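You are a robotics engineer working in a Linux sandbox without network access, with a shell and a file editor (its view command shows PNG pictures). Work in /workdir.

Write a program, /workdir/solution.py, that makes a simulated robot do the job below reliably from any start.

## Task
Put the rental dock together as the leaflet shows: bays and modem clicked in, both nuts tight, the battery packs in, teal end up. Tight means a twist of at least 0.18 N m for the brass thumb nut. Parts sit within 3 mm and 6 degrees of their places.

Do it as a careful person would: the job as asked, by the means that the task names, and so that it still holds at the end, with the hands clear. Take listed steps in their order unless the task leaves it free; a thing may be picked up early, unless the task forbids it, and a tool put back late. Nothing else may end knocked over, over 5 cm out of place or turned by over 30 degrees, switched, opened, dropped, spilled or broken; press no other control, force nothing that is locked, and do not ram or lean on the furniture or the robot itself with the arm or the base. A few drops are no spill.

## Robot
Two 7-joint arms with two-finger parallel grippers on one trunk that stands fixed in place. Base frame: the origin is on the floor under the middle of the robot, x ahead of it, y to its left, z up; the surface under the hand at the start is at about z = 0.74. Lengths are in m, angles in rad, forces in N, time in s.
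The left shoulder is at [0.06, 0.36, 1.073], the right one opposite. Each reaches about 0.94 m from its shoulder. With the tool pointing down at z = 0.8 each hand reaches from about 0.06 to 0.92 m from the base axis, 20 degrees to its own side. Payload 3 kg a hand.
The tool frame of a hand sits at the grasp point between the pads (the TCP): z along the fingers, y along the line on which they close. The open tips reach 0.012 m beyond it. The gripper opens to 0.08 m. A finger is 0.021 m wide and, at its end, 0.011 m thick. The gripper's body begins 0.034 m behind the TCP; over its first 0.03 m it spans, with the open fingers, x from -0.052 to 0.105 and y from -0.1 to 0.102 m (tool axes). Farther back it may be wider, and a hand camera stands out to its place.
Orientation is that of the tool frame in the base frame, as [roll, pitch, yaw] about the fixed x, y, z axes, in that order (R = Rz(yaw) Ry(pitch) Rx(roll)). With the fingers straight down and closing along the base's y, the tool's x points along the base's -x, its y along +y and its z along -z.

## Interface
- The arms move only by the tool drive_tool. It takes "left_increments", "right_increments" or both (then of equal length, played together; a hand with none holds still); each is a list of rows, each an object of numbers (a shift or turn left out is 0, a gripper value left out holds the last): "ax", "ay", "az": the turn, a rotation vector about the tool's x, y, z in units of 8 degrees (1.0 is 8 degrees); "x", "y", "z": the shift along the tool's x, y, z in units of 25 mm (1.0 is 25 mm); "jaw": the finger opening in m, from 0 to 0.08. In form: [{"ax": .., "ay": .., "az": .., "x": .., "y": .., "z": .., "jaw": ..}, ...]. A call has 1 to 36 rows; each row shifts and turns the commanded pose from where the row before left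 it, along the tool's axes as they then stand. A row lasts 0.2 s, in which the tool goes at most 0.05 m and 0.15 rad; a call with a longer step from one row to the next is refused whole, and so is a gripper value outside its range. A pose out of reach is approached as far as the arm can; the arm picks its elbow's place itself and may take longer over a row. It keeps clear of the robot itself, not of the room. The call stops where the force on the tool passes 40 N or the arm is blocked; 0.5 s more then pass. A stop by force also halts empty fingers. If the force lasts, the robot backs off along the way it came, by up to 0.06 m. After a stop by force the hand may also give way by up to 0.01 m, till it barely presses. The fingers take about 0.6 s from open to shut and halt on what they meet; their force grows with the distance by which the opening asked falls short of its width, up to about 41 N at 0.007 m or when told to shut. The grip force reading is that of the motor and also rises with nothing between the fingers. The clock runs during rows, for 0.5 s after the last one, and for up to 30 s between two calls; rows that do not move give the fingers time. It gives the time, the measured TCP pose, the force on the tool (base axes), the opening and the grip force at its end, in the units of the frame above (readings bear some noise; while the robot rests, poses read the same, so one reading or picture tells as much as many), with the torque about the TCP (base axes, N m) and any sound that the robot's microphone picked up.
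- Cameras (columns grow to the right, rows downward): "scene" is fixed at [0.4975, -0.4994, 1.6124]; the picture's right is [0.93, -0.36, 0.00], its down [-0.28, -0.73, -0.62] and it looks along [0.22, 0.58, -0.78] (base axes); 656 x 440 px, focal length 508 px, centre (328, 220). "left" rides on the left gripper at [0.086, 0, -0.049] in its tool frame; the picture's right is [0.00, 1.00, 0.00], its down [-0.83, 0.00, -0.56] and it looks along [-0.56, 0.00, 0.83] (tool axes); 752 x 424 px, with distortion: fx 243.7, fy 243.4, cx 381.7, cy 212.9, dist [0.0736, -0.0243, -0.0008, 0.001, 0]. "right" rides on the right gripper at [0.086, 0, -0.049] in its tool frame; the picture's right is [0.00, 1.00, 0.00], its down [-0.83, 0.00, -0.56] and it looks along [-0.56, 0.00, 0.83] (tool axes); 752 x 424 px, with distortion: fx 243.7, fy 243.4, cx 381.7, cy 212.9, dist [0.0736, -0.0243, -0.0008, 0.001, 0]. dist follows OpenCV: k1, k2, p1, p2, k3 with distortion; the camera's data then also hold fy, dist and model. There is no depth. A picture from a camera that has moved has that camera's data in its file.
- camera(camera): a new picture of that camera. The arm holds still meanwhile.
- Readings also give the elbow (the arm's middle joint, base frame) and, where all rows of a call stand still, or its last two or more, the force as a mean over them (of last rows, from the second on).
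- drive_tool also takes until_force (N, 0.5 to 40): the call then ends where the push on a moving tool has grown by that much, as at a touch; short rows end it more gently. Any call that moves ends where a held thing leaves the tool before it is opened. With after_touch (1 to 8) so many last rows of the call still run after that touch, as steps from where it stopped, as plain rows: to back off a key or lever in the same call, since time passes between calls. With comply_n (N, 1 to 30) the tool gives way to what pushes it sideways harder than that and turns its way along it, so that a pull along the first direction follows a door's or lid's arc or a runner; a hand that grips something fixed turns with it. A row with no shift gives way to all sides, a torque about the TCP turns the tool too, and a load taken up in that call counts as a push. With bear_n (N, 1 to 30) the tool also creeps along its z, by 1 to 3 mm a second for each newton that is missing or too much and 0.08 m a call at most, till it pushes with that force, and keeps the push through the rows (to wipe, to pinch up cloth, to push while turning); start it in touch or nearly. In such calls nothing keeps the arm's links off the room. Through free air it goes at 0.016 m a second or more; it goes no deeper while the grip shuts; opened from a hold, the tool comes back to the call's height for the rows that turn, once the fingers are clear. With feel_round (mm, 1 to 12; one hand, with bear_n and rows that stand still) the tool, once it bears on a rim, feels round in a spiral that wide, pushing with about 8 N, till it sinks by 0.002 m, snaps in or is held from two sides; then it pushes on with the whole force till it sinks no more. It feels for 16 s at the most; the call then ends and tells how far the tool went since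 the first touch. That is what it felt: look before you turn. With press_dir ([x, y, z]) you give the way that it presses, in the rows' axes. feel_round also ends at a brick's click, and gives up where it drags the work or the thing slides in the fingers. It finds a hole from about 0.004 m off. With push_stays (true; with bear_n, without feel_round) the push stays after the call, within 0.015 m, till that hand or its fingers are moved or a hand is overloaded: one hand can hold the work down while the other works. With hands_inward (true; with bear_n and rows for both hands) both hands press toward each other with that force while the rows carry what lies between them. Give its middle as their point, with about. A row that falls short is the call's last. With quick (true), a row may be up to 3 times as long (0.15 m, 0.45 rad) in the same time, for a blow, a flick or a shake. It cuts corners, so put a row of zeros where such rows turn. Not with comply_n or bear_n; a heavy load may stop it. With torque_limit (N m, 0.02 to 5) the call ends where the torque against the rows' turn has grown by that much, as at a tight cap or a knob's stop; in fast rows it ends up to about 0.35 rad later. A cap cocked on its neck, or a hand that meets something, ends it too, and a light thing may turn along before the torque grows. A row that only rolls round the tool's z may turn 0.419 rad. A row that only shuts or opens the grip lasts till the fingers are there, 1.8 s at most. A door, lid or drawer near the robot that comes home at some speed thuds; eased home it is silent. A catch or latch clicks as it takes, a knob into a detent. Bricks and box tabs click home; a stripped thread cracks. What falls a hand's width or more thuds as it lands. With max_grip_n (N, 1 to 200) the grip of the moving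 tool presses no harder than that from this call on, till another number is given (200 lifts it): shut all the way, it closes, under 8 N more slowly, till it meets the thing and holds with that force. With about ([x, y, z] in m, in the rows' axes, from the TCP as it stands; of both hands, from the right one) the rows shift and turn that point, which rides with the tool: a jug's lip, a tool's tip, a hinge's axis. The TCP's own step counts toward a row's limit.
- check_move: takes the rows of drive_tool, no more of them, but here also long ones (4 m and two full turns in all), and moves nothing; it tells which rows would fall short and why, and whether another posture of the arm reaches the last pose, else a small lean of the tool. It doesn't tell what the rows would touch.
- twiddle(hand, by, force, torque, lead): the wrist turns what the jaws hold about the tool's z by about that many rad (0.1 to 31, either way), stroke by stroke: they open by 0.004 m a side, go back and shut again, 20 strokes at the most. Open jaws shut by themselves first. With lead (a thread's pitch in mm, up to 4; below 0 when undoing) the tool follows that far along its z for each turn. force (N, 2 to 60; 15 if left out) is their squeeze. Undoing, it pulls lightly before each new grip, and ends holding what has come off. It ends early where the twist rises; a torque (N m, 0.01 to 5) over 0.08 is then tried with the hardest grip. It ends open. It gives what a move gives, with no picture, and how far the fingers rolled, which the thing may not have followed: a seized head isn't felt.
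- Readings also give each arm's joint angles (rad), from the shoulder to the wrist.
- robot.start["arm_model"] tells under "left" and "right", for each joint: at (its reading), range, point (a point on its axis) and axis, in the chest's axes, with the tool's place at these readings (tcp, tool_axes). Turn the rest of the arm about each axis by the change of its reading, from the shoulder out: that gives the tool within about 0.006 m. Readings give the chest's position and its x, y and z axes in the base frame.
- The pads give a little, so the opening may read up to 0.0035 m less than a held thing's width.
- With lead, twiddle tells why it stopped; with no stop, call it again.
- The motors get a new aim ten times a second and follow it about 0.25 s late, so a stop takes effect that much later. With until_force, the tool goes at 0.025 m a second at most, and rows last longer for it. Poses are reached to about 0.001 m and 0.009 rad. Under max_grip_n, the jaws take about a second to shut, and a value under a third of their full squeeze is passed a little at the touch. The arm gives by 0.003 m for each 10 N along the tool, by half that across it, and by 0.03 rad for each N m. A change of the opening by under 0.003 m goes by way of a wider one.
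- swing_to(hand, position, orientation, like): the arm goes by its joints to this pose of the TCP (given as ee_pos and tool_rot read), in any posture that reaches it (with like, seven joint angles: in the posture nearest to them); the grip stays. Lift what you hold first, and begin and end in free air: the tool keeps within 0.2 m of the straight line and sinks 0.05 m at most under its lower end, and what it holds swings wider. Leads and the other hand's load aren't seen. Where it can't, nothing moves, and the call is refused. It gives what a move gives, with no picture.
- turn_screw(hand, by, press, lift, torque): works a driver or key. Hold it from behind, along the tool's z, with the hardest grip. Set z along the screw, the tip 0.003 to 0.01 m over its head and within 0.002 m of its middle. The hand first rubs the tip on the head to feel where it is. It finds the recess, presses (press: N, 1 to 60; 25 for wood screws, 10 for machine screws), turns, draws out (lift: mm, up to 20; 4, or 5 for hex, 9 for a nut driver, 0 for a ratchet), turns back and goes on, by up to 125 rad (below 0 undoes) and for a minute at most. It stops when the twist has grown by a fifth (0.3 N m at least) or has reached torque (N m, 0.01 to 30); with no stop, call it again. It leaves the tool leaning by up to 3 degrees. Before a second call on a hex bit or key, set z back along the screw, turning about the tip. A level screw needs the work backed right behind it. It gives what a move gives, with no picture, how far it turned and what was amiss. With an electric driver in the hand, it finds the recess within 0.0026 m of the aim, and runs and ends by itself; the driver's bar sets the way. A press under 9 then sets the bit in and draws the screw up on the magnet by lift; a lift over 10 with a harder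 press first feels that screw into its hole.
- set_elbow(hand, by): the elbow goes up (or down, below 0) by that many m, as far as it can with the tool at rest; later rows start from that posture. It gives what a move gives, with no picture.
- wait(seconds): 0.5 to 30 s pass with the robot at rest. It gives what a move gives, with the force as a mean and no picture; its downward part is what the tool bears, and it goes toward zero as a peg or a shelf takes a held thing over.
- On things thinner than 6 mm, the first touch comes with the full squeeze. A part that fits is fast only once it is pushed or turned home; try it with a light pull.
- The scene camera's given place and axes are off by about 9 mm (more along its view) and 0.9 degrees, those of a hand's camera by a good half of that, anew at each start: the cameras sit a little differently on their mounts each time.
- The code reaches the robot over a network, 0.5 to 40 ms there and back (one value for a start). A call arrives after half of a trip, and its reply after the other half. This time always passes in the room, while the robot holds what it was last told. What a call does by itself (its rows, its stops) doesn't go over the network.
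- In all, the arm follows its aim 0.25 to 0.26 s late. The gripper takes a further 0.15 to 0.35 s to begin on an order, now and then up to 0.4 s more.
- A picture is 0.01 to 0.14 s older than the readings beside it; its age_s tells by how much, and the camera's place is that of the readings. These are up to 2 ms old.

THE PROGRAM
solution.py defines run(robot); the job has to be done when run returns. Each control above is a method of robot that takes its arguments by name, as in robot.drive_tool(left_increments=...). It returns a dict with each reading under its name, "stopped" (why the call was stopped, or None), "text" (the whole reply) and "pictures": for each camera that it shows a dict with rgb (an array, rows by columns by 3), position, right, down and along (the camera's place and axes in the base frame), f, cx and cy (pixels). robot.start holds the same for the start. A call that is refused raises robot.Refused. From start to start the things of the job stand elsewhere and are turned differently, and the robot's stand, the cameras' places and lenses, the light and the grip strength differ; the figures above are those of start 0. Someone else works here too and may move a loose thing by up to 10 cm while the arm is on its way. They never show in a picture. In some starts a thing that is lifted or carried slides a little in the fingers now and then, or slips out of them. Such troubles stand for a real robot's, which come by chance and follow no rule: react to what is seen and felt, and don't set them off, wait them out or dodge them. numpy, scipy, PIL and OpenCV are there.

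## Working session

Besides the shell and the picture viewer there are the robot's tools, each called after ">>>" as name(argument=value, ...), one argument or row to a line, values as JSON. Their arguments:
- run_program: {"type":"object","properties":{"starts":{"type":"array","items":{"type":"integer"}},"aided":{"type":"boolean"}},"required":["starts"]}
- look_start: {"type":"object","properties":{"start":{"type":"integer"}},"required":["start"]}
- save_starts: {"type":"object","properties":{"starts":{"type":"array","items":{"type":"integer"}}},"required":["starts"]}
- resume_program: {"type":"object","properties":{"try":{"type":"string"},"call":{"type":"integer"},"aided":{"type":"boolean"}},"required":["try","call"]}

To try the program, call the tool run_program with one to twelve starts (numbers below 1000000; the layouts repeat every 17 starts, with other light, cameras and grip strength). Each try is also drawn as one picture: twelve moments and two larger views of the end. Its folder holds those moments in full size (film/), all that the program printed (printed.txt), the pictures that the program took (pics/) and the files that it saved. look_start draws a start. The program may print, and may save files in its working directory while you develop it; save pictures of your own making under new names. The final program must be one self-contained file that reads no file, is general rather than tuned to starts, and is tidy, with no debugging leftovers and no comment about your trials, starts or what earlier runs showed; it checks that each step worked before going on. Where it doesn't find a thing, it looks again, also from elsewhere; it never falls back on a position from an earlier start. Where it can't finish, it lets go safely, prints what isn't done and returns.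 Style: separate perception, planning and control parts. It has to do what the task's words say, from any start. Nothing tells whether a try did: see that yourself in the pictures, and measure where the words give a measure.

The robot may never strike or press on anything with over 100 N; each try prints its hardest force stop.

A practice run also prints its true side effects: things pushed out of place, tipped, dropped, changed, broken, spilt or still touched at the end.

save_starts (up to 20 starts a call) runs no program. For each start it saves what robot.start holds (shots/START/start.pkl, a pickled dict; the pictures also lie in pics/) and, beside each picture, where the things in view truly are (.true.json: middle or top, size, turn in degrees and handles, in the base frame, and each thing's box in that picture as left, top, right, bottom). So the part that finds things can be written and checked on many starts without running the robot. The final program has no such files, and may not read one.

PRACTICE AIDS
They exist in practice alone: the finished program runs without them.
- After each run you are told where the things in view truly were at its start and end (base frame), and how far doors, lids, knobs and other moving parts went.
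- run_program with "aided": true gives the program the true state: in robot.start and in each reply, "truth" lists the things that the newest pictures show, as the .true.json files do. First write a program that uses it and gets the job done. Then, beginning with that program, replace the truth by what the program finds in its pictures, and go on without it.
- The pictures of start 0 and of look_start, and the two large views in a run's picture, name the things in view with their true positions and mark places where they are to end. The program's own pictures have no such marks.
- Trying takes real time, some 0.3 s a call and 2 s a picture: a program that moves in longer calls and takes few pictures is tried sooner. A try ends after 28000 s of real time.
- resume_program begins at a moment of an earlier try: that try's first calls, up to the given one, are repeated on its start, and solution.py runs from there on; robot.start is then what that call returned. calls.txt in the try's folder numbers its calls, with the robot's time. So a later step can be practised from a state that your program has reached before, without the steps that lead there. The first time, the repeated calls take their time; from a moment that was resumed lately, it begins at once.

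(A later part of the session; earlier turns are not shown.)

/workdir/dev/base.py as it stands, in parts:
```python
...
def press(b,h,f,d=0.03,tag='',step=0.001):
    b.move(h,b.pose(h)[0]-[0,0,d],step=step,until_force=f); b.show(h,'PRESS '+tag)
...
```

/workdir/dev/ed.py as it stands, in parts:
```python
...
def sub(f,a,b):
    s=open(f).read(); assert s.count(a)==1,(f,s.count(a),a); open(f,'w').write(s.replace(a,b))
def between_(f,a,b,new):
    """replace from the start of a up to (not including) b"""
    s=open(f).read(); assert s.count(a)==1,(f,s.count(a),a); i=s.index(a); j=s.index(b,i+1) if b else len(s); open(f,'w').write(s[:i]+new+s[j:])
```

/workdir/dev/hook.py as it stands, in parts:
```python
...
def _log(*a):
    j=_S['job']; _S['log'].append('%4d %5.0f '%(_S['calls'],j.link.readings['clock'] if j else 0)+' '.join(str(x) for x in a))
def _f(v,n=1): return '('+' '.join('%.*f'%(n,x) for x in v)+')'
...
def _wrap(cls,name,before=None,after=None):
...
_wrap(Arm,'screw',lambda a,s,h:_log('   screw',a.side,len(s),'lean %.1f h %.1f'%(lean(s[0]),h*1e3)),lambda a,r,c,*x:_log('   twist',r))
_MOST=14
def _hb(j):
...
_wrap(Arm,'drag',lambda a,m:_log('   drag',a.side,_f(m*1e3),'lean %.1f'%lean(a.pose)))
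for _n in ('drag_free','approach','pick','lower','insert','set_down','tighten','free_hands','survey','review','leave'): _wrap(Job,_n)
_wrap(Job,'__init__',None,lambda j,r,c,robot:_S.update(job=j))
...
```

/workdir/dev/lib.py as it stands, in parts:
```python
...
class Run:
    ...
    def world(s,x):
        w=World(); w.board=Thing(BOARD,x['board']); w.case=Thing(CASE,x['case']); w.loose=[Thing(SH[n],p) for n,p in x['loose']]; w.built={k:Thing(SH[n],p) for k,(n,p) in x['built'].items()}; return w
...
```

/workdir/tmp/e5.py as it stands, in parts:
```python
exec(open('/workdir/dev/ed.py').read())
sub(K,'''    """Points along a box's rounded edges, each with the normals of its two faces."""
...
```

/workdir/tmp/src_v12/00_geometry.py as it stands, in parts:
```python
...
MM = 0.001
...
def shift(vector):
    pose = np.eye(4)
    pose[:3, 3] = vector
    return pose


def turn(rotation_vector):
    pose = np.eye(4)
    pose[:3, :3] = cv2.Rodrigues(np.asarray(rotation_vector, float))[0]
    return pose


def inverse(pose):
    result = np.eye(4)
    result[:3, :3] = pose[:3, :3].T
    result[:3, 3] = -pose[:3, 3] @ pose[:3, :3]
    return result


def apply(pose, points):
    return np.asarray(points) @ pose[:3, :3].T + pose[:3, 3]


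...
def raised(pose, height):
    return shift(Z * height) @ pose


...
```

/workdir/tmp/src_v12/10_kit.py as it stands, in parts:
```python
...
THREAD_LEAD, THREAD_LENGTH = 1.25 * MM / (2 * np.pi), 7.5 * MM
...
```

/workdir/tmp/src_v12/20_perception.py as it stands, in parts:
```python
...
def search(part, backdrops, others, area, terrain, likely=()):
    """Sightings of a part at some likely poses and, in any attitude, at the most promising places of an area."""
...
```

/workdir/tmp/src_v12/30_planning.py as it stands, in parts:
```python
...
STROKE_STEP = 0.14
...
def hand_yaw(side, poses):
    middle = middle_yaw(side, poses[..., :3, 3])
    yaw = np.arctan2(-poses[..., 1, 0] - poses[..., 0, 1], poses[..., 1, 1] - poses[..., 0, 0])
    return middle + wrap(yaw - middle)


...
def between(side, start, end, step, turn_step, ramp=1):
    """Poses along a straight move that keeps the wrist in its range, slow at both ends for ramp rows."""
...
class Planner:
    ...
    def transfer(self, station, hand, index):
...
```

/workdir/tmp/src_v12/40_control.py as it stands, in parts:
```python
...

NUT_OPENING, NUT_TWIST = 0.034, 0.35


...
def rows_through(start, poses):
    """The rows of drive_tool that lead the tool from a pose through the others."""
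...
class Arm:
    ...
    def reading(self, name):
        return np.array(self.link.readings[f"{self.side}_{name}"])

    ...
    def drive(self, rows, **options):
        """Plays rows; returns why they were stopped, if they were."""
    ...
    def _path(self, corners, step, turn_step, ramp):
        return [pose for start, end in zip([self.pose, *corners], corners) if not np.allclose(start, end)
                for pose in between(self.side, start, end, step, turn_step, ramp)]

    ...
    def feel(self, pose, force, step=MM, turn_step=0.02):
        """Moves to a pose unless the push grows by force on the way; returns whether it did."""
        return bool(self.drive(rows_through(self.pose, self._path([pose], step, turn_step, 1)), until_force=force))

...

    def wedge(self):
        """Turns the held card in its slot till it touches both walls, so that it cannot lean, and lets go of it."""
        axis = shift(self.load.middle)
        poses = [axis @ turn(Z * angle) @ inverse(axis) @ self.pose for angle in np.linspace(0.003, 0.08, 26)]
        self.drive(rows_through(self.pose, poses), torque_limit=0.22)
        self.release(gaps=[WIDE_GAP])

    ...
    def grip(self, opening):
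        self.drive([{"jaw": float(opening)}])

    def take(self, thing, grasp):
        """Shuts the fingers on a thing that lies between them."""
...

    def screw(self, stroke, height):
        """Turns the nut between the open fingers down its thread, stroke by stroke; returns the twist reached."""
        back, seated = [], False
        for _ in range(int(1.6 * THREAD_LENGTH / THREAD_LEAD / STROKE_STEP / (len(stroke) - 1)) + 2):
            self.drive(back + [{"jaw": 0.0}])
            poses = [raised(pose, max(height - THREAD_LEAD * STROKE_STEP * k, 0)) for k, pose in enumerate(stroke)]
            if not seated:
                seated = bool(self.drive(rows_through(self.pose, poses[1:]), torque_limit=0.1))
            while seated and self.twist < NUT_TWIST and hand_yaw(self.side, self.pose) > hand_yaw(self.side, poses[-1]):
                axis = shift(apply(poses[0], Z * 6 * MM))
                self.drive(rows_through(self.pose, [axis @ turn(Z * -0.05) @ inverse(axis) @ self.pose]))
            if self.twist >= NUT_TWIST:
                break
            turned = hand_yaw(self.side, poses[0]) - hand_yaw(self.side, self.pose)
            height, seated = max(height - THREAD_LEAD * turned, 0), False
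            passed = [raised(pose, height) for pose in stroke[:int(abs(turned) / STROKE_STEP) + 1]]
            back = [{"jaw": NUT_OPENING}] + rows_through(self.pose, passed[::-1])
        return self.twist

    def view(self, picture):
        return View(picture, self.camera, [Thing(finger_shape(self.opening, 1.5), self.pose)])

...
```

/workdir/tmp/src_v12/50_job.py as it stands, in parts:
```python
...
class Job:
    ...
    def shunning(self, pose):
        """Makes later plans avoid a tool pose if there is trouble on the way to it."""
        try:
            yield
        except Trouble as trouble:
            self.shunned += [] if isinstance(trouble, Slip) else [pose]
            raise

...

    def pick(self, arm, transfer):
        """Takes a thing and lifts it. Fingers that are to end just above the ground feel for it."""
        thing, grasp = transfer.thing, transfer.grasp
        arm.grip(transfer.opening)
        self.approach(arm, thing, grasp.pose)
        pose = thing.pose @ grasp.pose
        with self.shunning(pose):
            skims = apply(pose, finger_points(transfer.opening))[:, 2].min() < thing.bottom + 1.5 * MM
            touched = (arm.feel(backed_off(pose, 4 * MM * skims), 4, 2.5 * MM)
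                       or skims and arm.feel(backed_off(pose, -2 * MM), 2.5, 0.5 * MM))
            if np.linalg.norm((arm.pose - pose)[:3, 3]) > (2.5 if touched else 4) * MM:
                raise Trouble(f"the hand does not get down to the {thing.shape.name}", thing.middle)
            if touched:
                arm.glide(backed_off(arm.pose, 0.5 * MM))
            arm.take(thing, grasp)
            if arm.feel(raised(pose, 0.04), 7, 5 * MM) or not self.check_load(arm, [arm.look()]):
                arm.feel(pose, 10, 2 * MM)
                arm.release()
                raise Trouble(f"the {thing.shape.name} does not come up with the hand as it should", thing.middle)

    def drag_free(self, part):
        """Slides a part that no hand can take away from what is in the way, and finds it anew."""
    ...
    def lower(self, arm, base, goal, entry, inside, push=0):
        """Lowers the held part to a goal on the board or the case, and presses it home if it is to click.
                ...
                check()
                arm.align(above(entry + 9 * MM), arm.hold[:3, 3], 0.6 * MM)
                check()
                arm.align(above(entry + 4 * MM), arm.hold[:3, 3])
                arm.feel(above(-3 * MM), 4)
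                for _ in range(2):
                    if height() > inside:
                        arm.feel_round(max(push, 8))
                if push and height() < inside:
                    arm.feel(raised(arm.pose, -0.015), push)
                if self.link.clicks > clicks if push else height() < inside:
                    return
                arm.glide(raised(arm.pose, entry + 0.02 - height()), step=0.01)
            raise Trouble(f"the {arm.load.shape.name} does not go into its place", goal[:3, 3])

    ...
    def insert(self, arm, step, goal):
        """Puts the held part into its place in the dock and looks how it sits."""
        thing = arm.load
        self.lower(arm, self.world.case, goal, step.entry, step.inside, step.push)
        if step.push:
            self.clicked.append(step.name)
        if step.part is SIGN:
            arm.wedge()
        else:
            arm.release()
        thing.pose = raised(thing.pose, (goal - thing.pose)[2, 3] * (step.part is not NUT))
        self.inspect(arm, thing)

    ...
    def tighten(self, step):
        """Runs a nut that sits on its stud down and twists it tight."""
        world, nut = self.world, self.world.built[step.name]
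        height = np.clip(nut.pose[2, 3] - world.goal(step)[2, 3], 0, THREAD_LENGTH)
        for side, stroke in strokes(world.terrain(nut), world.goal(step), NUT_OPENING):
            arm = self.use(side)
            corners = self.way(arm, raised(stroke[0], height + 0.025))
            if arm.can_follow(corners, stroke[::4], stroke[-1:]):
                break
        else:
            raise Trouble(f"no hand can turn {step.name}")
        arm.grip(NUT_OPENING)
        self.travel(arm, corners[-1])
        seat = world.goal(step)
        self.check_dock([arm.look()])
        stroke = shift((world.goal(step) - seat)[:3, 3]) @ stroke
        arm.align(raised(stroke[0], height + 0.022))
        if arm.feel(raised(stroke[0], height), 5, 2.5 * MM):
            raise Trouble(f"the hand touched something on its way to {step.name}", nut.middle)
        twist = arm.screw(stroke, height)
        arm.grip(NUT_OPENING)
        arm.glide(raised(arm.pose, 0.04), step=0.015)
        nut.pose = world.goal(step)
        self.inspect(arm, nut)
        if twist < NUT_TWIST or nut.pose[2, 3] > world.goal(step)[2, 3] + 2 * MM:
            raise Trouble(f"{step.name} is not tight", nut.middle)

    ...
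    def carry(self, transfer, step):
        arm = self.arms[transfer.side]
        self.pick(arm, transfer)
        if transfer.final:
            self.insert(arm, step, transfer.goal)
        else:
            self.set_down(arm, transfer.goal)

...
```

```bash
cd /workdir && grep -n -E 'TROUBLE|plan|hunt|took|held|stock' runs/038_start95/dev.txt | head -60 | cut -c1-190
```

```text
4:  89    92 stock#1 15 views 41s missing []
14:  90    92 plan right bay direct from (0.568 0.278 0.773) t0 w23 o31 lean 0.2/0.2 yaw 1.5/0.0 cost 0.00 12s
18: 105   141    took 0.0226 20.9
19: 109   146    follow#4 bay held ok 0.78/181 d (-0.3 0.4 0.0) (0.0 0.3 -0.0) err(-0.1 1.2 0.8) y0 tilt0.4/0
20: 110   146    drive r  (0.5782 0.2525 0.8878) F (-1.3 0.1 0.1) T-0.01 w 0.0 row 8: the held thing left the tool
21: 110   148 TROUBLE in drive the bay slipped out of the fingers
22: 112   151 hunt (0.578 0.254 0.864) (0.578 0.254 0.864)
24: 128   170 stock#6 3 views 5s missing []
29: 129   170 plan left bay direct from (0.669 0.302 0.773) t0 w23 o31 lean 0.0/0.0 yaw -0.0/-0.0 cost 0.00 3s
33: 144   195    took 0.0226 20.9
34: 147   198    follow#9 bay held ok 0.65/215 d (0.0 0.8 -0.6) (0.0 -0.0 -0.0) err(0.1 0.5 -0.1) y0 tilt0.2/0
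35: 151   205    follow#10 bay held ok 0.69/206 d (-0.1 -0.1 0.4) (0.0 -0.0 -0.0) err(0.4 1.3 0.1) y0 tilt0.1/0
37: 155   208    follow#12 bay held ok 0.72/202 d (0.2 -0.1 0.1) (0.0 -0.0 -0.0) err(0.1 0.7 0.4) y0 tilt0.0/0
42: 166   224    follow#15 bay held ok 0.90/223 d (-0.0 0.0 0.1) (-0.1 0.1 0.1) err(0.4 0.6 0.3) y0 tilt0.0/0
46: 167   224 plan left bay direct from (0.818 0.365 0.773) t0 w23 o31 lean 0.0/0.0 yaw -1.2/-0.0 cost 0.15 1s
50: 180   242    took 0.0225 20.7
51: 183   245    follow#18 bay held ok 0.68/218 d (0.3 0.1 -0.3) (0.0 -0.0 -0.0) err(0.7 1.0 0.5) y0 tilt0.1/0
52: 187   252    follow#19 bay held ok 0.73/207 d (0.3 0.8 -7.1) (-0.0 0.1 -0.0) err(0.5 0.7 -0.1) y-0 tilt0.2/1
54: 190   255    follow#21 bay held ok 0.76/199 d (0.0 -0.1 -0.1) (0.0 0.1 0.0) err(0.4 0.9 0.3) y-0 tilt0.2/1
58: 195   263    drive l  (0.6346 0.0592 0.8393) F (0.3 -0.6 1.0) T-0.01 w 0.0 row 6: the held thing left the tool
59: 195   265 TROUBLE in drive the bay slipped out of the fingers
60: 197   269 hunt (0.636 0.060 0.803) (0.636 0.060 0.803)
62: 210   283 stock#24 3 views 3s missing []
66: 211   283 plan left bay direct from (0.635 0.061 0.788) t1 w23 o31 lean 0.0/0.0 yaw -3.1/-3.1 cost 0.15 2s
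70: 223   303    took 0.0223 21.1
73: 228   309 TROUBLE in pick the bay does not come up with the hand as it should
74: 230   312 hunt (0.635 0.061 0.789)
76: 244   330 stock#28 3 views 3s missing []
80: 245   330 plan left bay direct from (0.635 0.061 0.785) t0 w23 o31 lean 0.0/0.0 yaw 0.0/-0.0 cost 0.15 2s
84: 261   354    took 0.0227 20.6
87: 266   360 TROUBLE in pick the bay does not come up with the hand as it should
88: 268   363 hunt (0.637 0.061 0.786)
90: 281   377 stock#32 3 views 3s missing []
94: 282   377 plan left bay direct from (0.635 0.062 0.789) t2 w70 o78 lean 0.0/0.0 yaw -1.6/-1.6 cost 0.50 4s
98: 297   397    took 0.0699 21.0
101: 302   403 TROUBLE in pick the bay does not come up with the hand as it should
102: 304   407 hunt (0.635 0.061 0.790)
104: 317   422 stock#36 3 views 2s missing []
108: 318   422 plan left bay direct from (0.635 0.061 0.789) t2 w23 o31 lean 0.3/0.3 yaw 0.0/-0.0 cost 0.15 2s
112: 331   442    took 0.0227 20.9
113: 334   445    follow#39 bay held ok 0.78/178 d (0.1 1.0 -0.5) (0.0 -0.0 -0.0) err(0.1 0.6 0.2) y0 tilt1.4/1
114: 338   449    follow#40 bay held ok 0.75/187 d (0.2 -0.3 0.2) (0.0 -0.0 -0.0) err(-0.0 0.1 0.2) y-0 tilt0.2/1
116: 344   454    follow#42 bay held ok 0.77/163 d (0.0 0.3 -0.2) (0.0 -0.0 -0.0) err(0.4 0.9 0.1) y-0 tilt0.2/1
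121: 353   469    follow#45 bay held ok 0.94/221 d (-0.4 0.0 -0.0) (0.0 0.0 0.1) err(0.7 0.8 0.2) y0 tilt0.2/1
125: 356   481 plan right bay direct from (0.542 0.268 0.760) t90 w70 o78 lean 1.2/0.4 yaw -0.3/1.6 cost 0.65 20s
130: 371   507    took 0.0702 21.0
131: 374   510    follow#48 bay held ok 0.72/225 d (-0.1 -0.1 -0.9) (-0.6 0.0 0.0) err(-0.5 0.7 -0.1) y15 tilt90.5/90
132: 378   520    follow#49 bay held ok 0.80/270 d (1.0 0.6 1.2) (-0.3 0.0 0.0) err(0.9 0.1 2.0) y-0 tilt0.3/1
134: 381   523    follow#51 bay held ok 0.81/277 d (-0.0 0.2 0.0) (-0.1 0.0 0.0) err(0.6 -0.1 1.5) y-0 tilt0.4/1
139: 392   538    follow#54 bay held ok 0.87/236 d (-0.7 0.5 0.3) (0.9 1.1 0.2) err(0.2 1.1 0.5) y0 tilt1.3/2
143: 395   543 plan left modem direct from (0.607 0.273 0.764) t0 w30 o38 lean 0.0/0.0 yaw -2.6/-0.0 cost 0.00 6s
147: 408   561    took 0.0294 20.6
148: 412   565    follow#57 modem held ok 0.80/75 d (0.4 0.1 0.8) (0.0 0.2 -0.1) err(1.2 1.0 0.5) y1 tilt0.7/0
149: 416   574    follow#58 modem held ok 0.74/77 d (-0.4 0.9 0.6) (0.0 -0.0 -0.0) err(-1.5 0.9 2.1) y1 tilt0.0/0
151: 420   578    follow#60 modem held ok 0.74/77 d (0.2 -0.1 -0.1) (-0.0 -0.0 0.0) err(-1.3 0.8 1.5) y1 tilt0.1/0
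154: 426   583    FEEL ["left joints allow a turn about the tool's z of: [4.363, -2.269]", 'the left tool went since the first touch: [-0.001, -0.0003, -0.0151]', 'heard: snap', 'stopped in 
155: 426   583    drive l bear_=25 feel_=4 (0.6940 0.1300 0.7824) F (-0.3 0.5 1.9) T0.03 w 0.0293 row 2: it sank and bears again, or is held from two sides heard: snap
157: 430   596 TROUBLE in insert the left arm did not get where it was sent (None)
158: 432   600 hunt
160: 463   632 stock#63 7 views 2s missing []
```

```bash
cd /workdir && for r in runs/02[0-9]* runs/03*; do [ -f $r/dev.txt ] && grep -m1 took $r/dev.txt | awk -v r=$r '{sub(/.*start/,"",r); print $NF, r}'; done | sort -n -u | awk '{printf "%s(%s) ",$1,$2}'; echo; sed -n '55,122p;152,175p' runs/038_start95/dev.txt | grep -v -E 'case  ok|^ *[0-9]+ +[0-9]+        [a-z]' | cut -c1-175
```

```text
19.4(49) 20.6(92) 20.8(66) 20.9(95) 21.0(68) 21.4(36) 21.7(74) 21.9(72) 22.0(17) 22.1(17) 22.4(9) 23.0(83) 24.0(45) 25.1(51) 25.4(69) 26.2(64) 27.0(1) 27.3(77) 27.8(81) 28.2(78) 30.0(34) 32.1(79) 33.1(42) 33.4(80) 33.6(43) 34.3(7) 34.7(46) 34.9(82) 35.6(39) 36.1(38) 36.3(60) 36.5(65) 37.9(48) 38.5(53) 38.9(40) 39.1(76) 39.2(3) 39.7(56) 39.9(59) 40.1(54) 40.2(84) 40.9(57) 41.2(58) 41.7(10) 42.0(62) 42.1(67) 42.3(70) 43.1(47) 43.3(63) 44.0(75) 
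 193   257    drive l until=4 (0.6347 0.0598 0.8278) F (0.3 0.9 0.4) T-0.01 w 0.0225 row 11: touch
 194   260    drive l until=25 (0.6355 0.0593 0.8212) F (-2.3 1.8 12.3) T0.01 w 0.0225 
 195   263    drive l  (0.6346 0.0592 0.8393) F (0.3 -0.6 1.0) T-0.01 w 0.0 row 6: the held thing left the tool
 195   265 TROUBLE in drive the bay slipped out of the fingers
 197   269 hunt (0.636 0.060 0.803) (0.636 0.060 0.803)
 210   283 stock#24 3 views 3s missing []
 210   283 == bay 2 state 4 real 330
 211   283 plan left bay direct from (0.635 0.061 0.788) t1 w23 o31 lean 0.0/0.0 yaw -3.1/-3.1 cost 0.15 2s
 216   293    follow#25 bay  ok 0.92/232 d (1.1 0.1 1.7) (1.3 -0.7 0.0) err(1.3 1.1 1.2) y-0 tilt0.9/1
 219   297    follow#26 bay  ok 0.93/460 d (-0.4 -0.5 -0.3) (-0.6 0.4 0.1) err(0.9 0.7 0.9) y0 tilt0.5/1
 221   298    drive l until=4 (0.6366 0.0607 0.8171) F (-0.5 0.3 0.0) T-0.02 w 0.0316 
 223   303    took 0.0223 21.1
 224   303    drive l until=7 (0.6359 0.0607 0.8170) F (-1.5 0.9 2.1) T-0.02 w 0.0223 row 2: touch
 225   304    drive l until=10 (0.6362 0.0607 0.8170) F (0.1 0.8 -1.3) T-0.07 w 0.0223 
 228   309 TROUBLE in pick the bay does not come up with the hand as it should
 230   312 hunt (0.635 0.061 0.789)
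 244   330 stock#28 3 views 3s missing []
 244   330 == bay 2 state 5 real 370
 245   330 plan left bay direct from (0.635 0.061 0.785) t0 w23 o31 lean 0.0/0.0 yaw 0.0/-0.0 cost 0.15 2s
 250   342    follow#29 bay  ok 0.88/232 d (1.2 0.9 0.0) (-0.0 -0.0 -0.6) err(1.6 1.4 -2.7) y0 tilt0.0/1
 254   346    follow#30 bay  ok 0.85/463 d (0.5 0.0 0.0) (-0.0 -0.0 -0.2) err(2.2 1.4 -2.7) y-0 tilt0.0/1
 259   350    drive l until=4 (0.6369 0.0606 0.8123) F (-0.9 -0.7 -0.3) T0.02 w 0.0308 
 261   354    took 0.0227 20.6
 262   354    drive l until=7 (0.6366 0.0607 0.8127) F (-1.4 0.0 0.4) T-0.05 w 0.0227 row 2: touch
 263   355    drive l until=10 (0.6371 0.0611 0.8127) F (-2.1 -1.8 -1.7) T-0.05 w 0.0227 
 266   360 TROUBLE in pick the bay does not come up with the hand as it should
 268   363 hunt (0.637 0.061 0.786)
 281   377 stock#32 3 views 3s missing []
 281   377 == bay 2 state 6 real 419
 282   377 plan left bay direct from (0.635 0.062 0.789) t2 w70 o78 lean 0.0/0.0 yaw -1.6/-1.6 cost 0.50 4s
 287   384    follow#33 bay  ok 0.91/256 d (-0.0 -0.5 -0.2) (-0.5 0.9 -0.6) err(-0.2 0.1 0.4) y-1 tilt2.7/2
 291   389    follow#34 bay  ok 0.92/466 d (0.0 0.2 0.5) (-0.1 -0.7 0.3) err(-0.2 0.3 0.8) y-0 tilt2.2/2
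 295   392    drive l until=4 (0.6351 0.0628 0.8129) F (-0.4 -0.2 0.0) T-0.02 w 0.0797 
 297   397    took 0.0699 21.0
 298   397    drive l until=7 (0.6354 0.0626 0.8142) F (-1.8 0.5 3.0) T-0.03 w 0.0699 row 2: touch
 299   398    drive l until=10 (0.6354 0.0625 0.8142) F (-2.5 2.9 4.6) T-0.06 w 0.0699 
 302   403 TROUBLE in pick the bay does not come up with the hand as it should
 304   407 hunt (0.635 0.061 0.790)
 317   422 stock#36 3 views 2s missing []
 317   422 == bay 2 state 7 real 477
 318   422 plan left bay direct from (0.635 0.061 0.789) t2 w23 o31 lean 0.3/0.3 yaw 0.0/-0.0 cost 0.15 2s
 323   432    follow#37 bay  ok 0.96/225 d (-0.2 0.6 1.1) (1.2 0.2 -0.1) err(-0.4 0.5 0.3) y0 tilt1.2/1
 326   436    follow#38 bay  ok 0.91/448 d (-0.0 -0.2 0.1) (-0.2 -0.1 -0.1) err(-0.5 0.3 0.5) y0 tilt1.2/1
 329   437    drive l until=4 (0.6325 0.0610 0.8194) F (0.0 -0.7 0.6) T0.01 w 0.0322 
 331   442    took 0.0227 20.9
 334   445    follow#39 bay held ok 0.78/178 d (0.1 1.0 -0.5) (0.0 -0.0 -0.0) err(0.1 0.6 0.2) y0 tilt1.4/1
 338   449    follow#40 bay held ok 0.75/187 d (0.2 -0.3 0.2) (0.0 -0.0 -0.0) err(-0.0 0.1 0.2) y-0 tilt0.2/1
 344   454    follow#42 bay held ok 0.77/163 d (0.0 0.3 -0.2) (0.0 -0.0 -0.0) err(0.4 0.9 0.1) y-0 tilt0.2/1
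 347   457    drive l until=4 (0.6324 0.0601 0.8211) F (0.3 -1.1 -2.8) T-0.03 w 0.0227 row 12: touch
 348   460    drive l until=25 (0.6323 0.0596 0.8148) F (-5.3 4.4 13.5) T0.03 w 0.0227  heard: snap
 353   469    follow#45 bay held ok 0.94/221 d (-0.4 0.0 -0.0) (0.0 0.0 0.1) err(0.7 0.8 0.2) y0 tilt0.2/1
 353   469    inspect (0.2 -0.4 -0.0) tilt 0.2
 425   581    drive l until=4 (0.6949 0.1307 0.7981) F (-1.3 -0.9 0.4) T-0.03 w 0.0294 row 7: touch
 426   583    FEEL ["left joints allow a turn about the tool's z of: [4.363, -2.269]", 'the left tool went since the first touch: [-0.001, -0.0003, -0.0151]', 'heard: snap', '
 426   583    drive l bear_=25 feel_=4 (0.6940 0.1300 0.7824) F (-0.3 0.5 1.9) T0.03 w 0.0293 row 2: it sank and bears again, or is held from two sides heard: snap
 427   587    drive l until=25 (0.6957 0.1301 0.7801) F (-6.4 2.7 23.4) T-0.03 w 0.0294 
 430   596 TROUBLE in insert the left arm did not get where it was sent (None)
 432   600 hunt
 463   632 stock#63 7 views 2s missing []
 463   632 == modem state 12 real 822
 463   632 TROUBLE in advance the modem has clicked but is not seen in its place
 463   632 hunt (0.694 0.132 0.760)
 477   653 stock#65 3 views 2s missing []
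 477   653 == modem state 13 real 847
 477   653 == cover state 14 real 847
 478   653 plan left cover direct from (0.820 0.061 0.771) t0 w71 o79 lean 0.4/0.4 yaw -0.0/-0.0 cost 0.00 3s
 483   662    follow#66 cover  ok 0.88/292 d (-0.1 -0.2 -0.0) (0.0 0.0 0.0) err(0.1 0.8 0.2) y0 tilt0.0/0
 489   668    follow#67 cover  ok 0.74/609 d (0.0 0.1 0.0) (0.0 0.0 0.0) err(0.1 0.9 0.2) y0 tilt0.0/0
 493   672    drive l until=4 (0.8659 0.0606 0.7812) F (0.3 0.2 0.3) T-0.01 w 0.0793 
 495   677    took 0.0709 21.0
```

```bash
cd /workdir && python - <<'E'
import re
seq=[]
for l in open('tmp/s95.txt'):
    m=re.search(r'S (\d+) yaw (\S+) z \S+ T (\S+)',l)
    if not m: 
        if 'screw' in l or 'twist' in l: print(l.strip())
        continue
    if int(m.group(1))>1:
        if len(seq)>2: print('  ',' '.join(seq[:34]))
        seq=[]
    seq.append('%d'%round(float(m.group(3))*100))
E
grep -E '    S |twist|screw' runs/038_start92/dev.txt | tail -32 | cut -c1-110; grep -h -E 'twist' runs/036*/dev.txt | awk '{printf "%s ",$NF}'
```

```text
564   761    screw left 17 lean 0.0 h 7.5
600   914    twist 0.38
654   993    screw left 13 lean 0.3 h 7.5
   22 20 38 -3
   -2 25 20 33 23 21 18 21 19 15 11 6 7 -1 3 -3 -7 -1 10 22 27 22 21 20 20 19 15 12 3 8 -1 -3
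   22 25 22 22 21 15 20 6 6 7 3 -6 -6 -8 0 17 26 27 15 17 20 19 13 4 10 7 -1 5
   -3 19 13 4 6 8 -5 -4 -5 -6 12 24 25 23 16 19 12 12 8 14 6 3 2
   25 34 16 24 21 12 16 6 10 8 0 3 -8 -7 -8 11 23 28 21 26 19 15 14 9 15 5 -1 1
   16 29 25 20 15 18 12 8 7 1 -4 -1 -15 -16 6 24 27 20 20 13 16 18 4 3 9 1 5
   -28 25 31 13 23 20 22 3 14 12 1 0 0 3 -4 -8 16 32 33 19 22 20 15 14 8 11 7 -6
   0 10 5 4 1 -1 -6 13 23 30 21 22 16 14 12 19 10 8 6 4 1 -6 -2 11 26 29 22 20 12 20 11 9 13 12
   8 34 22 18 16 19 13 10 8 5 3 1 -1 -15 -4 5 28 33 21 21 21 15 15 3 3 7 3
   1 -5 3 7 -13 -2 -2 -15 25 28 27 19 22 19 15 9 6 -1 3 4 -4 -6 -15 12 22 28 25 19 18 12 3 13 10 -11
   32 22 26 14 21 16 10 11 9 7
   7 12 -9 1 -7 -7 -8 -9 12 23 22 22 18 17 11 14 5 13 3 -5 -13 -7 -2 -5 12 33 14 20 19 18 11 10 6 5
1025  1477    twist -0.03
1057  1526    screw left 13 lean 0.3 h 0.0
1076  1541    twist 0.36
 455   770     S 12 yaw -2.467 z 0.8192 T 0.02 F (-1.2 3.9 0.0) w 0.0248 g 21.1 
 456   775     S 15 yaw -0.780 z 0.8211 T 0.01 F (1.8 2.0 0.8) w 0.0239 g 20.6 
 457   778     S 12 yaw -2.461 z 0.8208 T 0.00 F (-3.9 3.1 5.7) w 0.0237 g 21.1 
 458   783     S 14 yaw -0.780 z 0.8188 T -0.01 F (-1.4 -0.7 0.8) w 0.024 g 20.9 
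 459   786     S 12 yaw -2.463 z 0.8186 T -0.01 F (-2.3 2.0 -1.0) w 0.0236 g 21.3 
 460   791     S 15 yaw -0.779 z 0.8212 T 0.01 F (0.9 1.3 0.0) w 0.0243 g 21.0 
 461   794     S 12 yaw -2.468 z 0.8208 T -0.03 F (0.9 0.4 4.2) w 0.0234 g 20.6 
 462   798     S 15 yaw -0.779 z 0.8169 T 0.02 F (0.6 1.0 0.0) w 0.0244 g 21.2 
 463   801     S 12 yaw -2.465 z 0.8168 T -0.04 F (0.0 1.1 -5.2) w 0.0237 g 21.6 
 464   806     S 15 yaw -0.782 z 0.8216 T 0.01 F (-2.3 -2.0 2.5) w 0.0242 g 20.8 
 465   809     S 12 yaw -2.460 z 0.8211 T 0.06 F (-5.8 1.1 9.5) w 0.0237 g 21.0 
 466   814     S 14 yaw -0.786 z 0.8156 T -0.02 F (1.2 1.2 -0.4) w 0.0243 g 20.9 
 467   817     S 12 yaw -2.459 z 0.8156 T 0.00 F (0.8 1.9 -7.7) w 0.0239 g 20.7 
 468   822     S 14 yaw -0.781 z 0.8211 T -0.02 F (-2.0 -1.3 -1.0) w 0.0241 g 21.2 
 469   825     S 12 yaw -2.462 z 0.8206 T 0.03 F (0.4 -1.8 4.5) w 0.0233 g 21.2 
 470   830     S 14 yaw -0.784 z 0.8162 T -0.03 F (-0.3 0.1 2.6) w 0.0242 g 21.0 
 471   833     S 12 yaw -2.462 z 0.8158 T -0.01 F (-1.1 -0.4 -3.9) w 0.0237 g 21.3 
 472   837     S 14 yaw -0.786 z 0.8184 T -0.02 F (-1.6 -1.7 0.8) w 0.0239 g 21.2 
 473   840     S 12 yaw -2.459 z 0.8182 T -0.06 F (-5.9 0.9 5.2) w 0.0235 g 21.2 
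 474   845     S 14 yaw -0.780 z 0.8174 T 0.03 F (0.4 -3.3 1.0) w 0.0242 g 21.3 
 475   848     S 12 yaw -2.462 z 0.8172 T -0.03 F (-1.0 0.6 3.0) w 0.0235 g 20.5 
 476   853     S 14 yaw -0.782 z 0.8159 T -0.03 F (0.3 1.6 0.2) w 0.0246 g 22.0 
 477   856     S 12 yaw -2.465 z 0.8159 T 0.00 F (-4.9 2.5 0.2) w 0.0235 g 20.8 
 478   861     S 15 yaw -0.782 z 0.8175 T 0.04 F (-1.5 -2.4 0.0) w 0.0242 g 20.8 
 479   864     S 12 yaw -2.189 z 0.8171 T -0.03 F (1.2 -1.7 0.1) w 0.0234 g 20.7 STOP
 480   864     S 1 yaw -2.227 z 0.8171 T 0.20 F (0.0 -1.1 0.2) w 0.0234 g 21.1 
 481   865     S 1 yaw -2.275 z 0.8171 T 0.22 F (-0.4 -0.1 -0.3) w 0.0234 g 20.6 
 482   866     S 1 yaw -2.329 z 0.8171 T 0.26 F (-1.1 3.3 -0.3) w 0.0234 g 21.1 
 483   866     S 1 yaw -2.374 z 0.8171 T 0.30 F (0.0 4.0 1.4) w 0.0234 g 21.3 
 484   867     S 1 yaw -2.421 z 0.8171 T 0.29 F (-2.2 2.7 1.0) w 0.0234 g 20.6 
 485   868     S 1 yaw -2.473 z 0.8170 T 0.35 F (-3.5 3.4 0.2) w 0.0235 g 21.3 
 485   868    twist 0.35
0.37 0.43 0.37 0.43 0.37 0.43 0.5 0.35 0.39 0.37 0.41 0.38 0.35 0.35 0.51 0.4 0.39 0.41 0.38 0.43 
```

```bash
cd /workdir && python - <<'E'
exec(open('dev/ed.py').read())
sub(C,"NUT_OPENING, NUT_TWIST = 0.034, 0.35\n","NUT_OPENING = 0.034\nAIMED_TWIST, LEAST_TWIST = 0.33, 0.25  # a weak grip slips round a nut before the first is reached\n")
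between_(C,"    def screw(self, stroke, height):","    def view(",'''    def twist_tight(self, last):
        """Turns a nut on in small steps till it is tight, the pads slip or the last pose is reached."""
        twists, axis = [self.twist], shift(apply(last, Z * 6 * MM))
        while twists[-1] < AIMED_TWIST and hand_yaw(self.side, self.pose) > hand_yaw(self.side, last):
            self.drive(rows_through(self.pose, [axis @ turn(Z * -0.05) @ inverse(axis) @ self.pose]))
            twists.append(self.twist)
            if max(twists) > max(twists[-1] + 0.08, 0.2):
                break
        return max(twists)

    def screw(self, stroke, height):
        """Turns the nut between the open fingers down its thread, stroke by stroke; tells whether it gets tight."""
        back = []
        for _ in range(int(1.6 * THREAD_LENGTH / THREAD_LEAD / STROKE_STEP / (len(stroke) - 1)) + 4):
            self.drive(back + [{"jaw": 0.0}])
            poses = [raised(pose, max(height - THREAD_LEAD * STROKE_STEP * k, 0)) for k, pose in enumerate(stroke)]
            seated = self.drive(rows_through(poses[0], poses[1:]), torque_limit=0.1)
            tight = bool(seated) and self.twist_tight(poses[-1]) >= LEAST_TWIST
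            self.grip(NUT_OPENING)
            if tight:
                return True
            turned = hand_yaw(self.side, poses[0]) - hand_yaw(self.side, self.pose)
            height = max(height - THREAD_LEAD * turned, 0)
            *passed, nearest = [raised(pose, height) for pose in stroke[:int(abs(turned) / STROKE_STEP) + 1]]
            back = rows_through(self.pose, self._path([nearest], 0.01, 0.1, 1) + passed[::-1])
        return False

''')
sub(C,"    def wedge(self):",'''    def press(self, force):
        """Pushes the held part down, harder if need be, and eases off again; tells whether it has clicked."""
        clicks = self.link.clicks
        for depth in (0.015, 0.03):
            aim = raised(self.pose, -depth)
            if not self.feel(aim, force):
                self.drive(rows_through(aim, between(self.side, aim, self.pose, 5 * MM, 0.1)))
            if self.link.clicks > clicks:
                return True
        return False

    def wedge(self):''')
sub(J,'''    def pick(self, arm, transfer):
        """Takes a thing and lifts it. Fingers''','''    def seize(self, arm, transfer):
        """Takes hold of a thing. Fingers''')
sub(J,'''            arm.take(thing, grasp)
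            if arm.feel(raised''','''            arm.take(thing, grasp)

    def lift(self, arm):
        """Lifts what the hand has taken hold of and sees how it hangs."""
        thing, pose = arm.load, arm.pose
        with self.shunning(pose):
            if arm.feel(raised''')
sub(J,'''                if push and height() < inside:
                    arm.feel(raised(arm.pose, -0.015), push)
                if self.link.clicks > clicks if push else height() < inside:
                    return
''','''                if self.link.clicks > clicks or height() < inside and (not push or arm.press(push)):
                    return
''')
sub(J,'''        """Puts the held part into its place in the dock and looks how it sits."""
        thing = arm.load
        self.lower(arm, self.world.case, goal, step.entry, step.inside, step.push)
''','''        """Puts the part that was seized into its place in the dock and looks how it sits."""
        thing = arm.load
        in_socket = step.push and np.linalg.norm((goal - thing.pose)[:3, 3]) < step.inside
        if not (in_socket and arm.press(step.push)):
            self.lift(arm)
            self.lower(arm, self.world.case, goal, step.entry, step.inside, step.push)
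''')
sub(J,'''        self.pick(arm, transfer)
        if transfer.final:
            self.insert(arm, step, transfer.goal)
        else:
''','''        self.seize(arm, transfer)
        if transfer.final:
            self.insert(arm, step, transfer.goal)
        else:
            self.lift(arm)
''')
sub(J,'''        twist = arm.screw(stroke, height)
        arm.grip(NUT_OPENING)
''','''        tight = arm.screw(stroke, height)
''')
sub(J,"if twist < NUT_TWIST or nut","if not tight or nut")
sub(H,"'pick','lower'","'seize','lift','lower'")
sub(H,"_MOST=14","_wrap(Arm,'twist_tight',None,lambda a,r,c,*x:_log('   peak',r,'last',a.twist))\n_wrap(Arm,'press',None,lambda a,r,c,*x:_log('   press',r,_f(a.reading('wrist_force'))))\n_MOST=14")
E
grep -n "heard\|snap" src/40_control.py; grep -h -o "heard.*" runs/03[0-8]*/dev.txt | sed 's/[",\x27].*//' | sort | uniq -c; grep -h -B1 -E "heard: snap" runs/03[0-8]*/dev.txt | grep snap | grep -v FEEL | awk '{print $5}' | sort | uniq -c
```

```text
32:    """The robot with its newest readings, and the number of clicks that it has heard."""
42:        self.clicks += any("snap" in line for line in self.readings["text"].splitlines() if "heard" in line)
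    118 heard: snap
     12 heard: thud
     22 bear_=25
     74 until=25
```

```bash
cd /workdir && ls && ls src dev && wc -l src/*.py && awk 'length>120' src/*.py | wc -l && diff -r src tmp/src_v12 | head -300
```

```text
dev
mk.py
pics
runs
shots
solution.py
src
start0
summ.py
tmp
dev:
a1.py
ba.py
base.py
brief.py
c1.py
c9.py
cases.py
col.py
cs.py
d1.py
d2.py
d3.py
drop.py
e1.py
e10.py
e11.py
e12.py
e13.py
e14.py
e15.py
e16.py
e17.py
e18.py
e19.py
e2.py
e20.py
e21.py
e22.py
e23.py
e24.py
e25.py
e26.py
e3.py
e4.py
e5.py
e6.py
e7.py
e8.py
e9.py
ed.py
f1.py
f2.py
f3.py
falls.py
hook.py
k1.py
k2.py
last.sh
lib.py
m1.py
m2.py
m3.py
meas.py
mont.py
n1.py
n2.py
ortho.py
p1.py
p2.py
p3.py
place.py
prof.py
r1.py
r2.py
r3.py
raw.py
reg.py
s1.py
s2.py
s3.py
scr.py
see.py
sg.py
shapes.py
sheet.py
show.py
signx.py
st.py
t1.py
t2.py
t3.py
t4.py
t5.py
t6.py
t7.py
t8.py
top.py
v1.py
v2.py
v3.py
x1.py

src:
00_geometry.py
10_kit.py
20_perception.py
30_planning.py
40_control.py
50_job.py
    86 src/00_geometry.py
   216 src/10_kit.py
   697 src/20_perception.py
   413 src/30_planning.py
   226 src/40_control.py
   436 src/50_job.py
  2074 total
0
diff -r src/40_control.py tmp/src_v12/40_control.py
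6,7c6
< NUT_OPENING = 0.034
< AIMED_TWIST, LEAST_TWIST = 0.33, 0.25  # a weak grip slips round a nut before the first is reached
---
> NUT_OPENING, NUT_TWIST = 0.034, 0.35
138,148d136
<     def press(self, force):
<         """Pushes the held part down, harder if need be, and eases off again; tells whether it has clicked."""
<         clicks = self.link.clicks
<         for depth in (0.015, 0.03):
<             aim = raised(self.pose, -depth)
<             if not self.feel(aim, force):
<                 self.drive(rows_through(aim, between(self.side, aim, self.pose, 5 * MM, 0.1)))
<             if self.link.clicks > clicks:
<                 return True
<         return False
< 
188,197d175
<     def twist_tight(self, last):
<         """Turns a nut on in small steps till it is tight, the pads slip or the last pose is reached."""
<         twists, axis = [self.twist], shift(apply(last, Z * 6 * MM))
<         while twists[-1] < AIMED_TWIST and hand_yaw(self.side, self.pose) > hand_yaw(self.side, last):
<             self.drive(rows_through(self.pose, [axis @ turn(Z * -0.05) @ inverse(axis) @ self.pose]))
<             twists.append(self.twist)
<             if max(twists) > max(twists[-1] + 0.08, 0.2):
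<                 break
<         return max(twists)
< 
199,201c177,179
<         """Turns the nut between the open fingers down its thread, stroke by stroke; tells whether it gets tight."""
<         back = []
<         for _ in range(int(1.6 * THREAD_LENGTH / THREAD_LEAD / STROKE_STEP / (len(stroke) - 1)) + 4):
---
>         """Turns the nut between the open fingers down its thread, stroke by stroke; returns the twist reached."""
>         back, seated = [], False
>         for _ in range(int(1.6 * THREAD_LENGTH / THREAD_LEAD / STROKE_STEP / (len(stroke) - 1)) + 2):
204,208c182,188
<             seated = self.drive(rows_through(poses[0], poses[1:]), torque_limit=0.1)
<             tight = bool(seated) and self.twist_tight(poses[-1]) >= LEAST_TWIST
<             self.grip(NUT_OPENING)
<             if tight:
<                 return True
---
>             if not seated:
>                 seated = bool(self.drive(rows_through(self.pose, poses[1:]), torque_limit=0.1))
>             while seated and self.twist < NUT_TWIST and hand_yaw(self.side, self.pose) > hand_yaw(self.side, poses[-1]):
>                 axis = shift(apply(poses[0], Z * 6 * MM))
>                 self.drive(rows_through(self.pose, [axis @ turn(Z * -0.05) @ inverse(axis) @ self.pose]))
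>             if self.twist >= NUT_TWIST:
>                 break
210,213c190,193
<             height = max(height - THREAD_LEAD * turned, 0)
<             *passed, nearest = [raised(pose, height) for pose in stroke[:int(abs(turned) / STROKE_STEP) + 1]]
<             back = rows_through(self.pose, self._path([nearest], 0.01, 0.1, 1) + passed[::-1])
<         return False
---
>             height, seated = max(height - THREAD_LEAD * turned, 0), False
>             passed = [raised(pose, height) for pose in stroke[:int(abs(turned) / STROKE_STEP) + 1]]
>             back = [{"jaw": NUT_OPENING}] + rows_through(self.pose, passed[::-1])
>         return self.twist
diff -r src/50_job.py tmp/src_v12/50_job.py
192,193c192,193
<     def seize(self, arm, transfer):
<         """Takes hold of a thing. Fingers that are to end just above the ground feel for it."""
---
>     def pick(self, arm, transfer):
>         """Takes a thing and lifts it. Fingers that are to end just above the ground feel for it."""
207,211d206
< 
<     def lift(self, arm):
<         """Lifts what the hand has taken hold of and sees how it hangs."""
<         thing, pose = arm.load, arm.pose
<         with self.shunning(pose):
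261c256,258
<                 if self.link.clicks > clicks or height() < inside and (not push or arm.press(push)):
---
>                 if push and height() < inside:
>                     arm.feel(raised(arm.pose, -0.015), push)
>                 if self.link.clicks > clicks if push else height() < inside:
275c272
<         """Puts the part that was seized into its place in the dock and looks how it sits."""
---
>         """Puts the held part into its place in the dock and looks how it sits."""
277,280c274
<         in_socket = step.push and np.linalg.norm((goal - thing.pose)[:3, 3]) < step.inside
<         if not (in_socket and arm.press(step.push)):
<             self.lift(arm)
<             self.lower(arm, self.world.case, goal, step.entry, step.inside, step.push)
---
>         self.lower(arm, self.world.case, goal, step.entry, step.inside, step.push)
316c310,311
<         tight = arm.screw(stroke, height)
---
>         twist = arm.screw(stroke, height)
>         arm.grip(NUT_OPENING)
320c315
<         if not tight or nut.pose[2, 3] > world.goal(step)[2, 3] + 2 * MM:
---
>         if twist < NUT_TWIST or nut.pose[2, 3] > world.goal(step)[2, 3] + 2 * MM:
331c326
<         self.seize(arm, transfer)
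---
>         self.pick(arm, transfer)
335d329
<             self.lift(arm)
```

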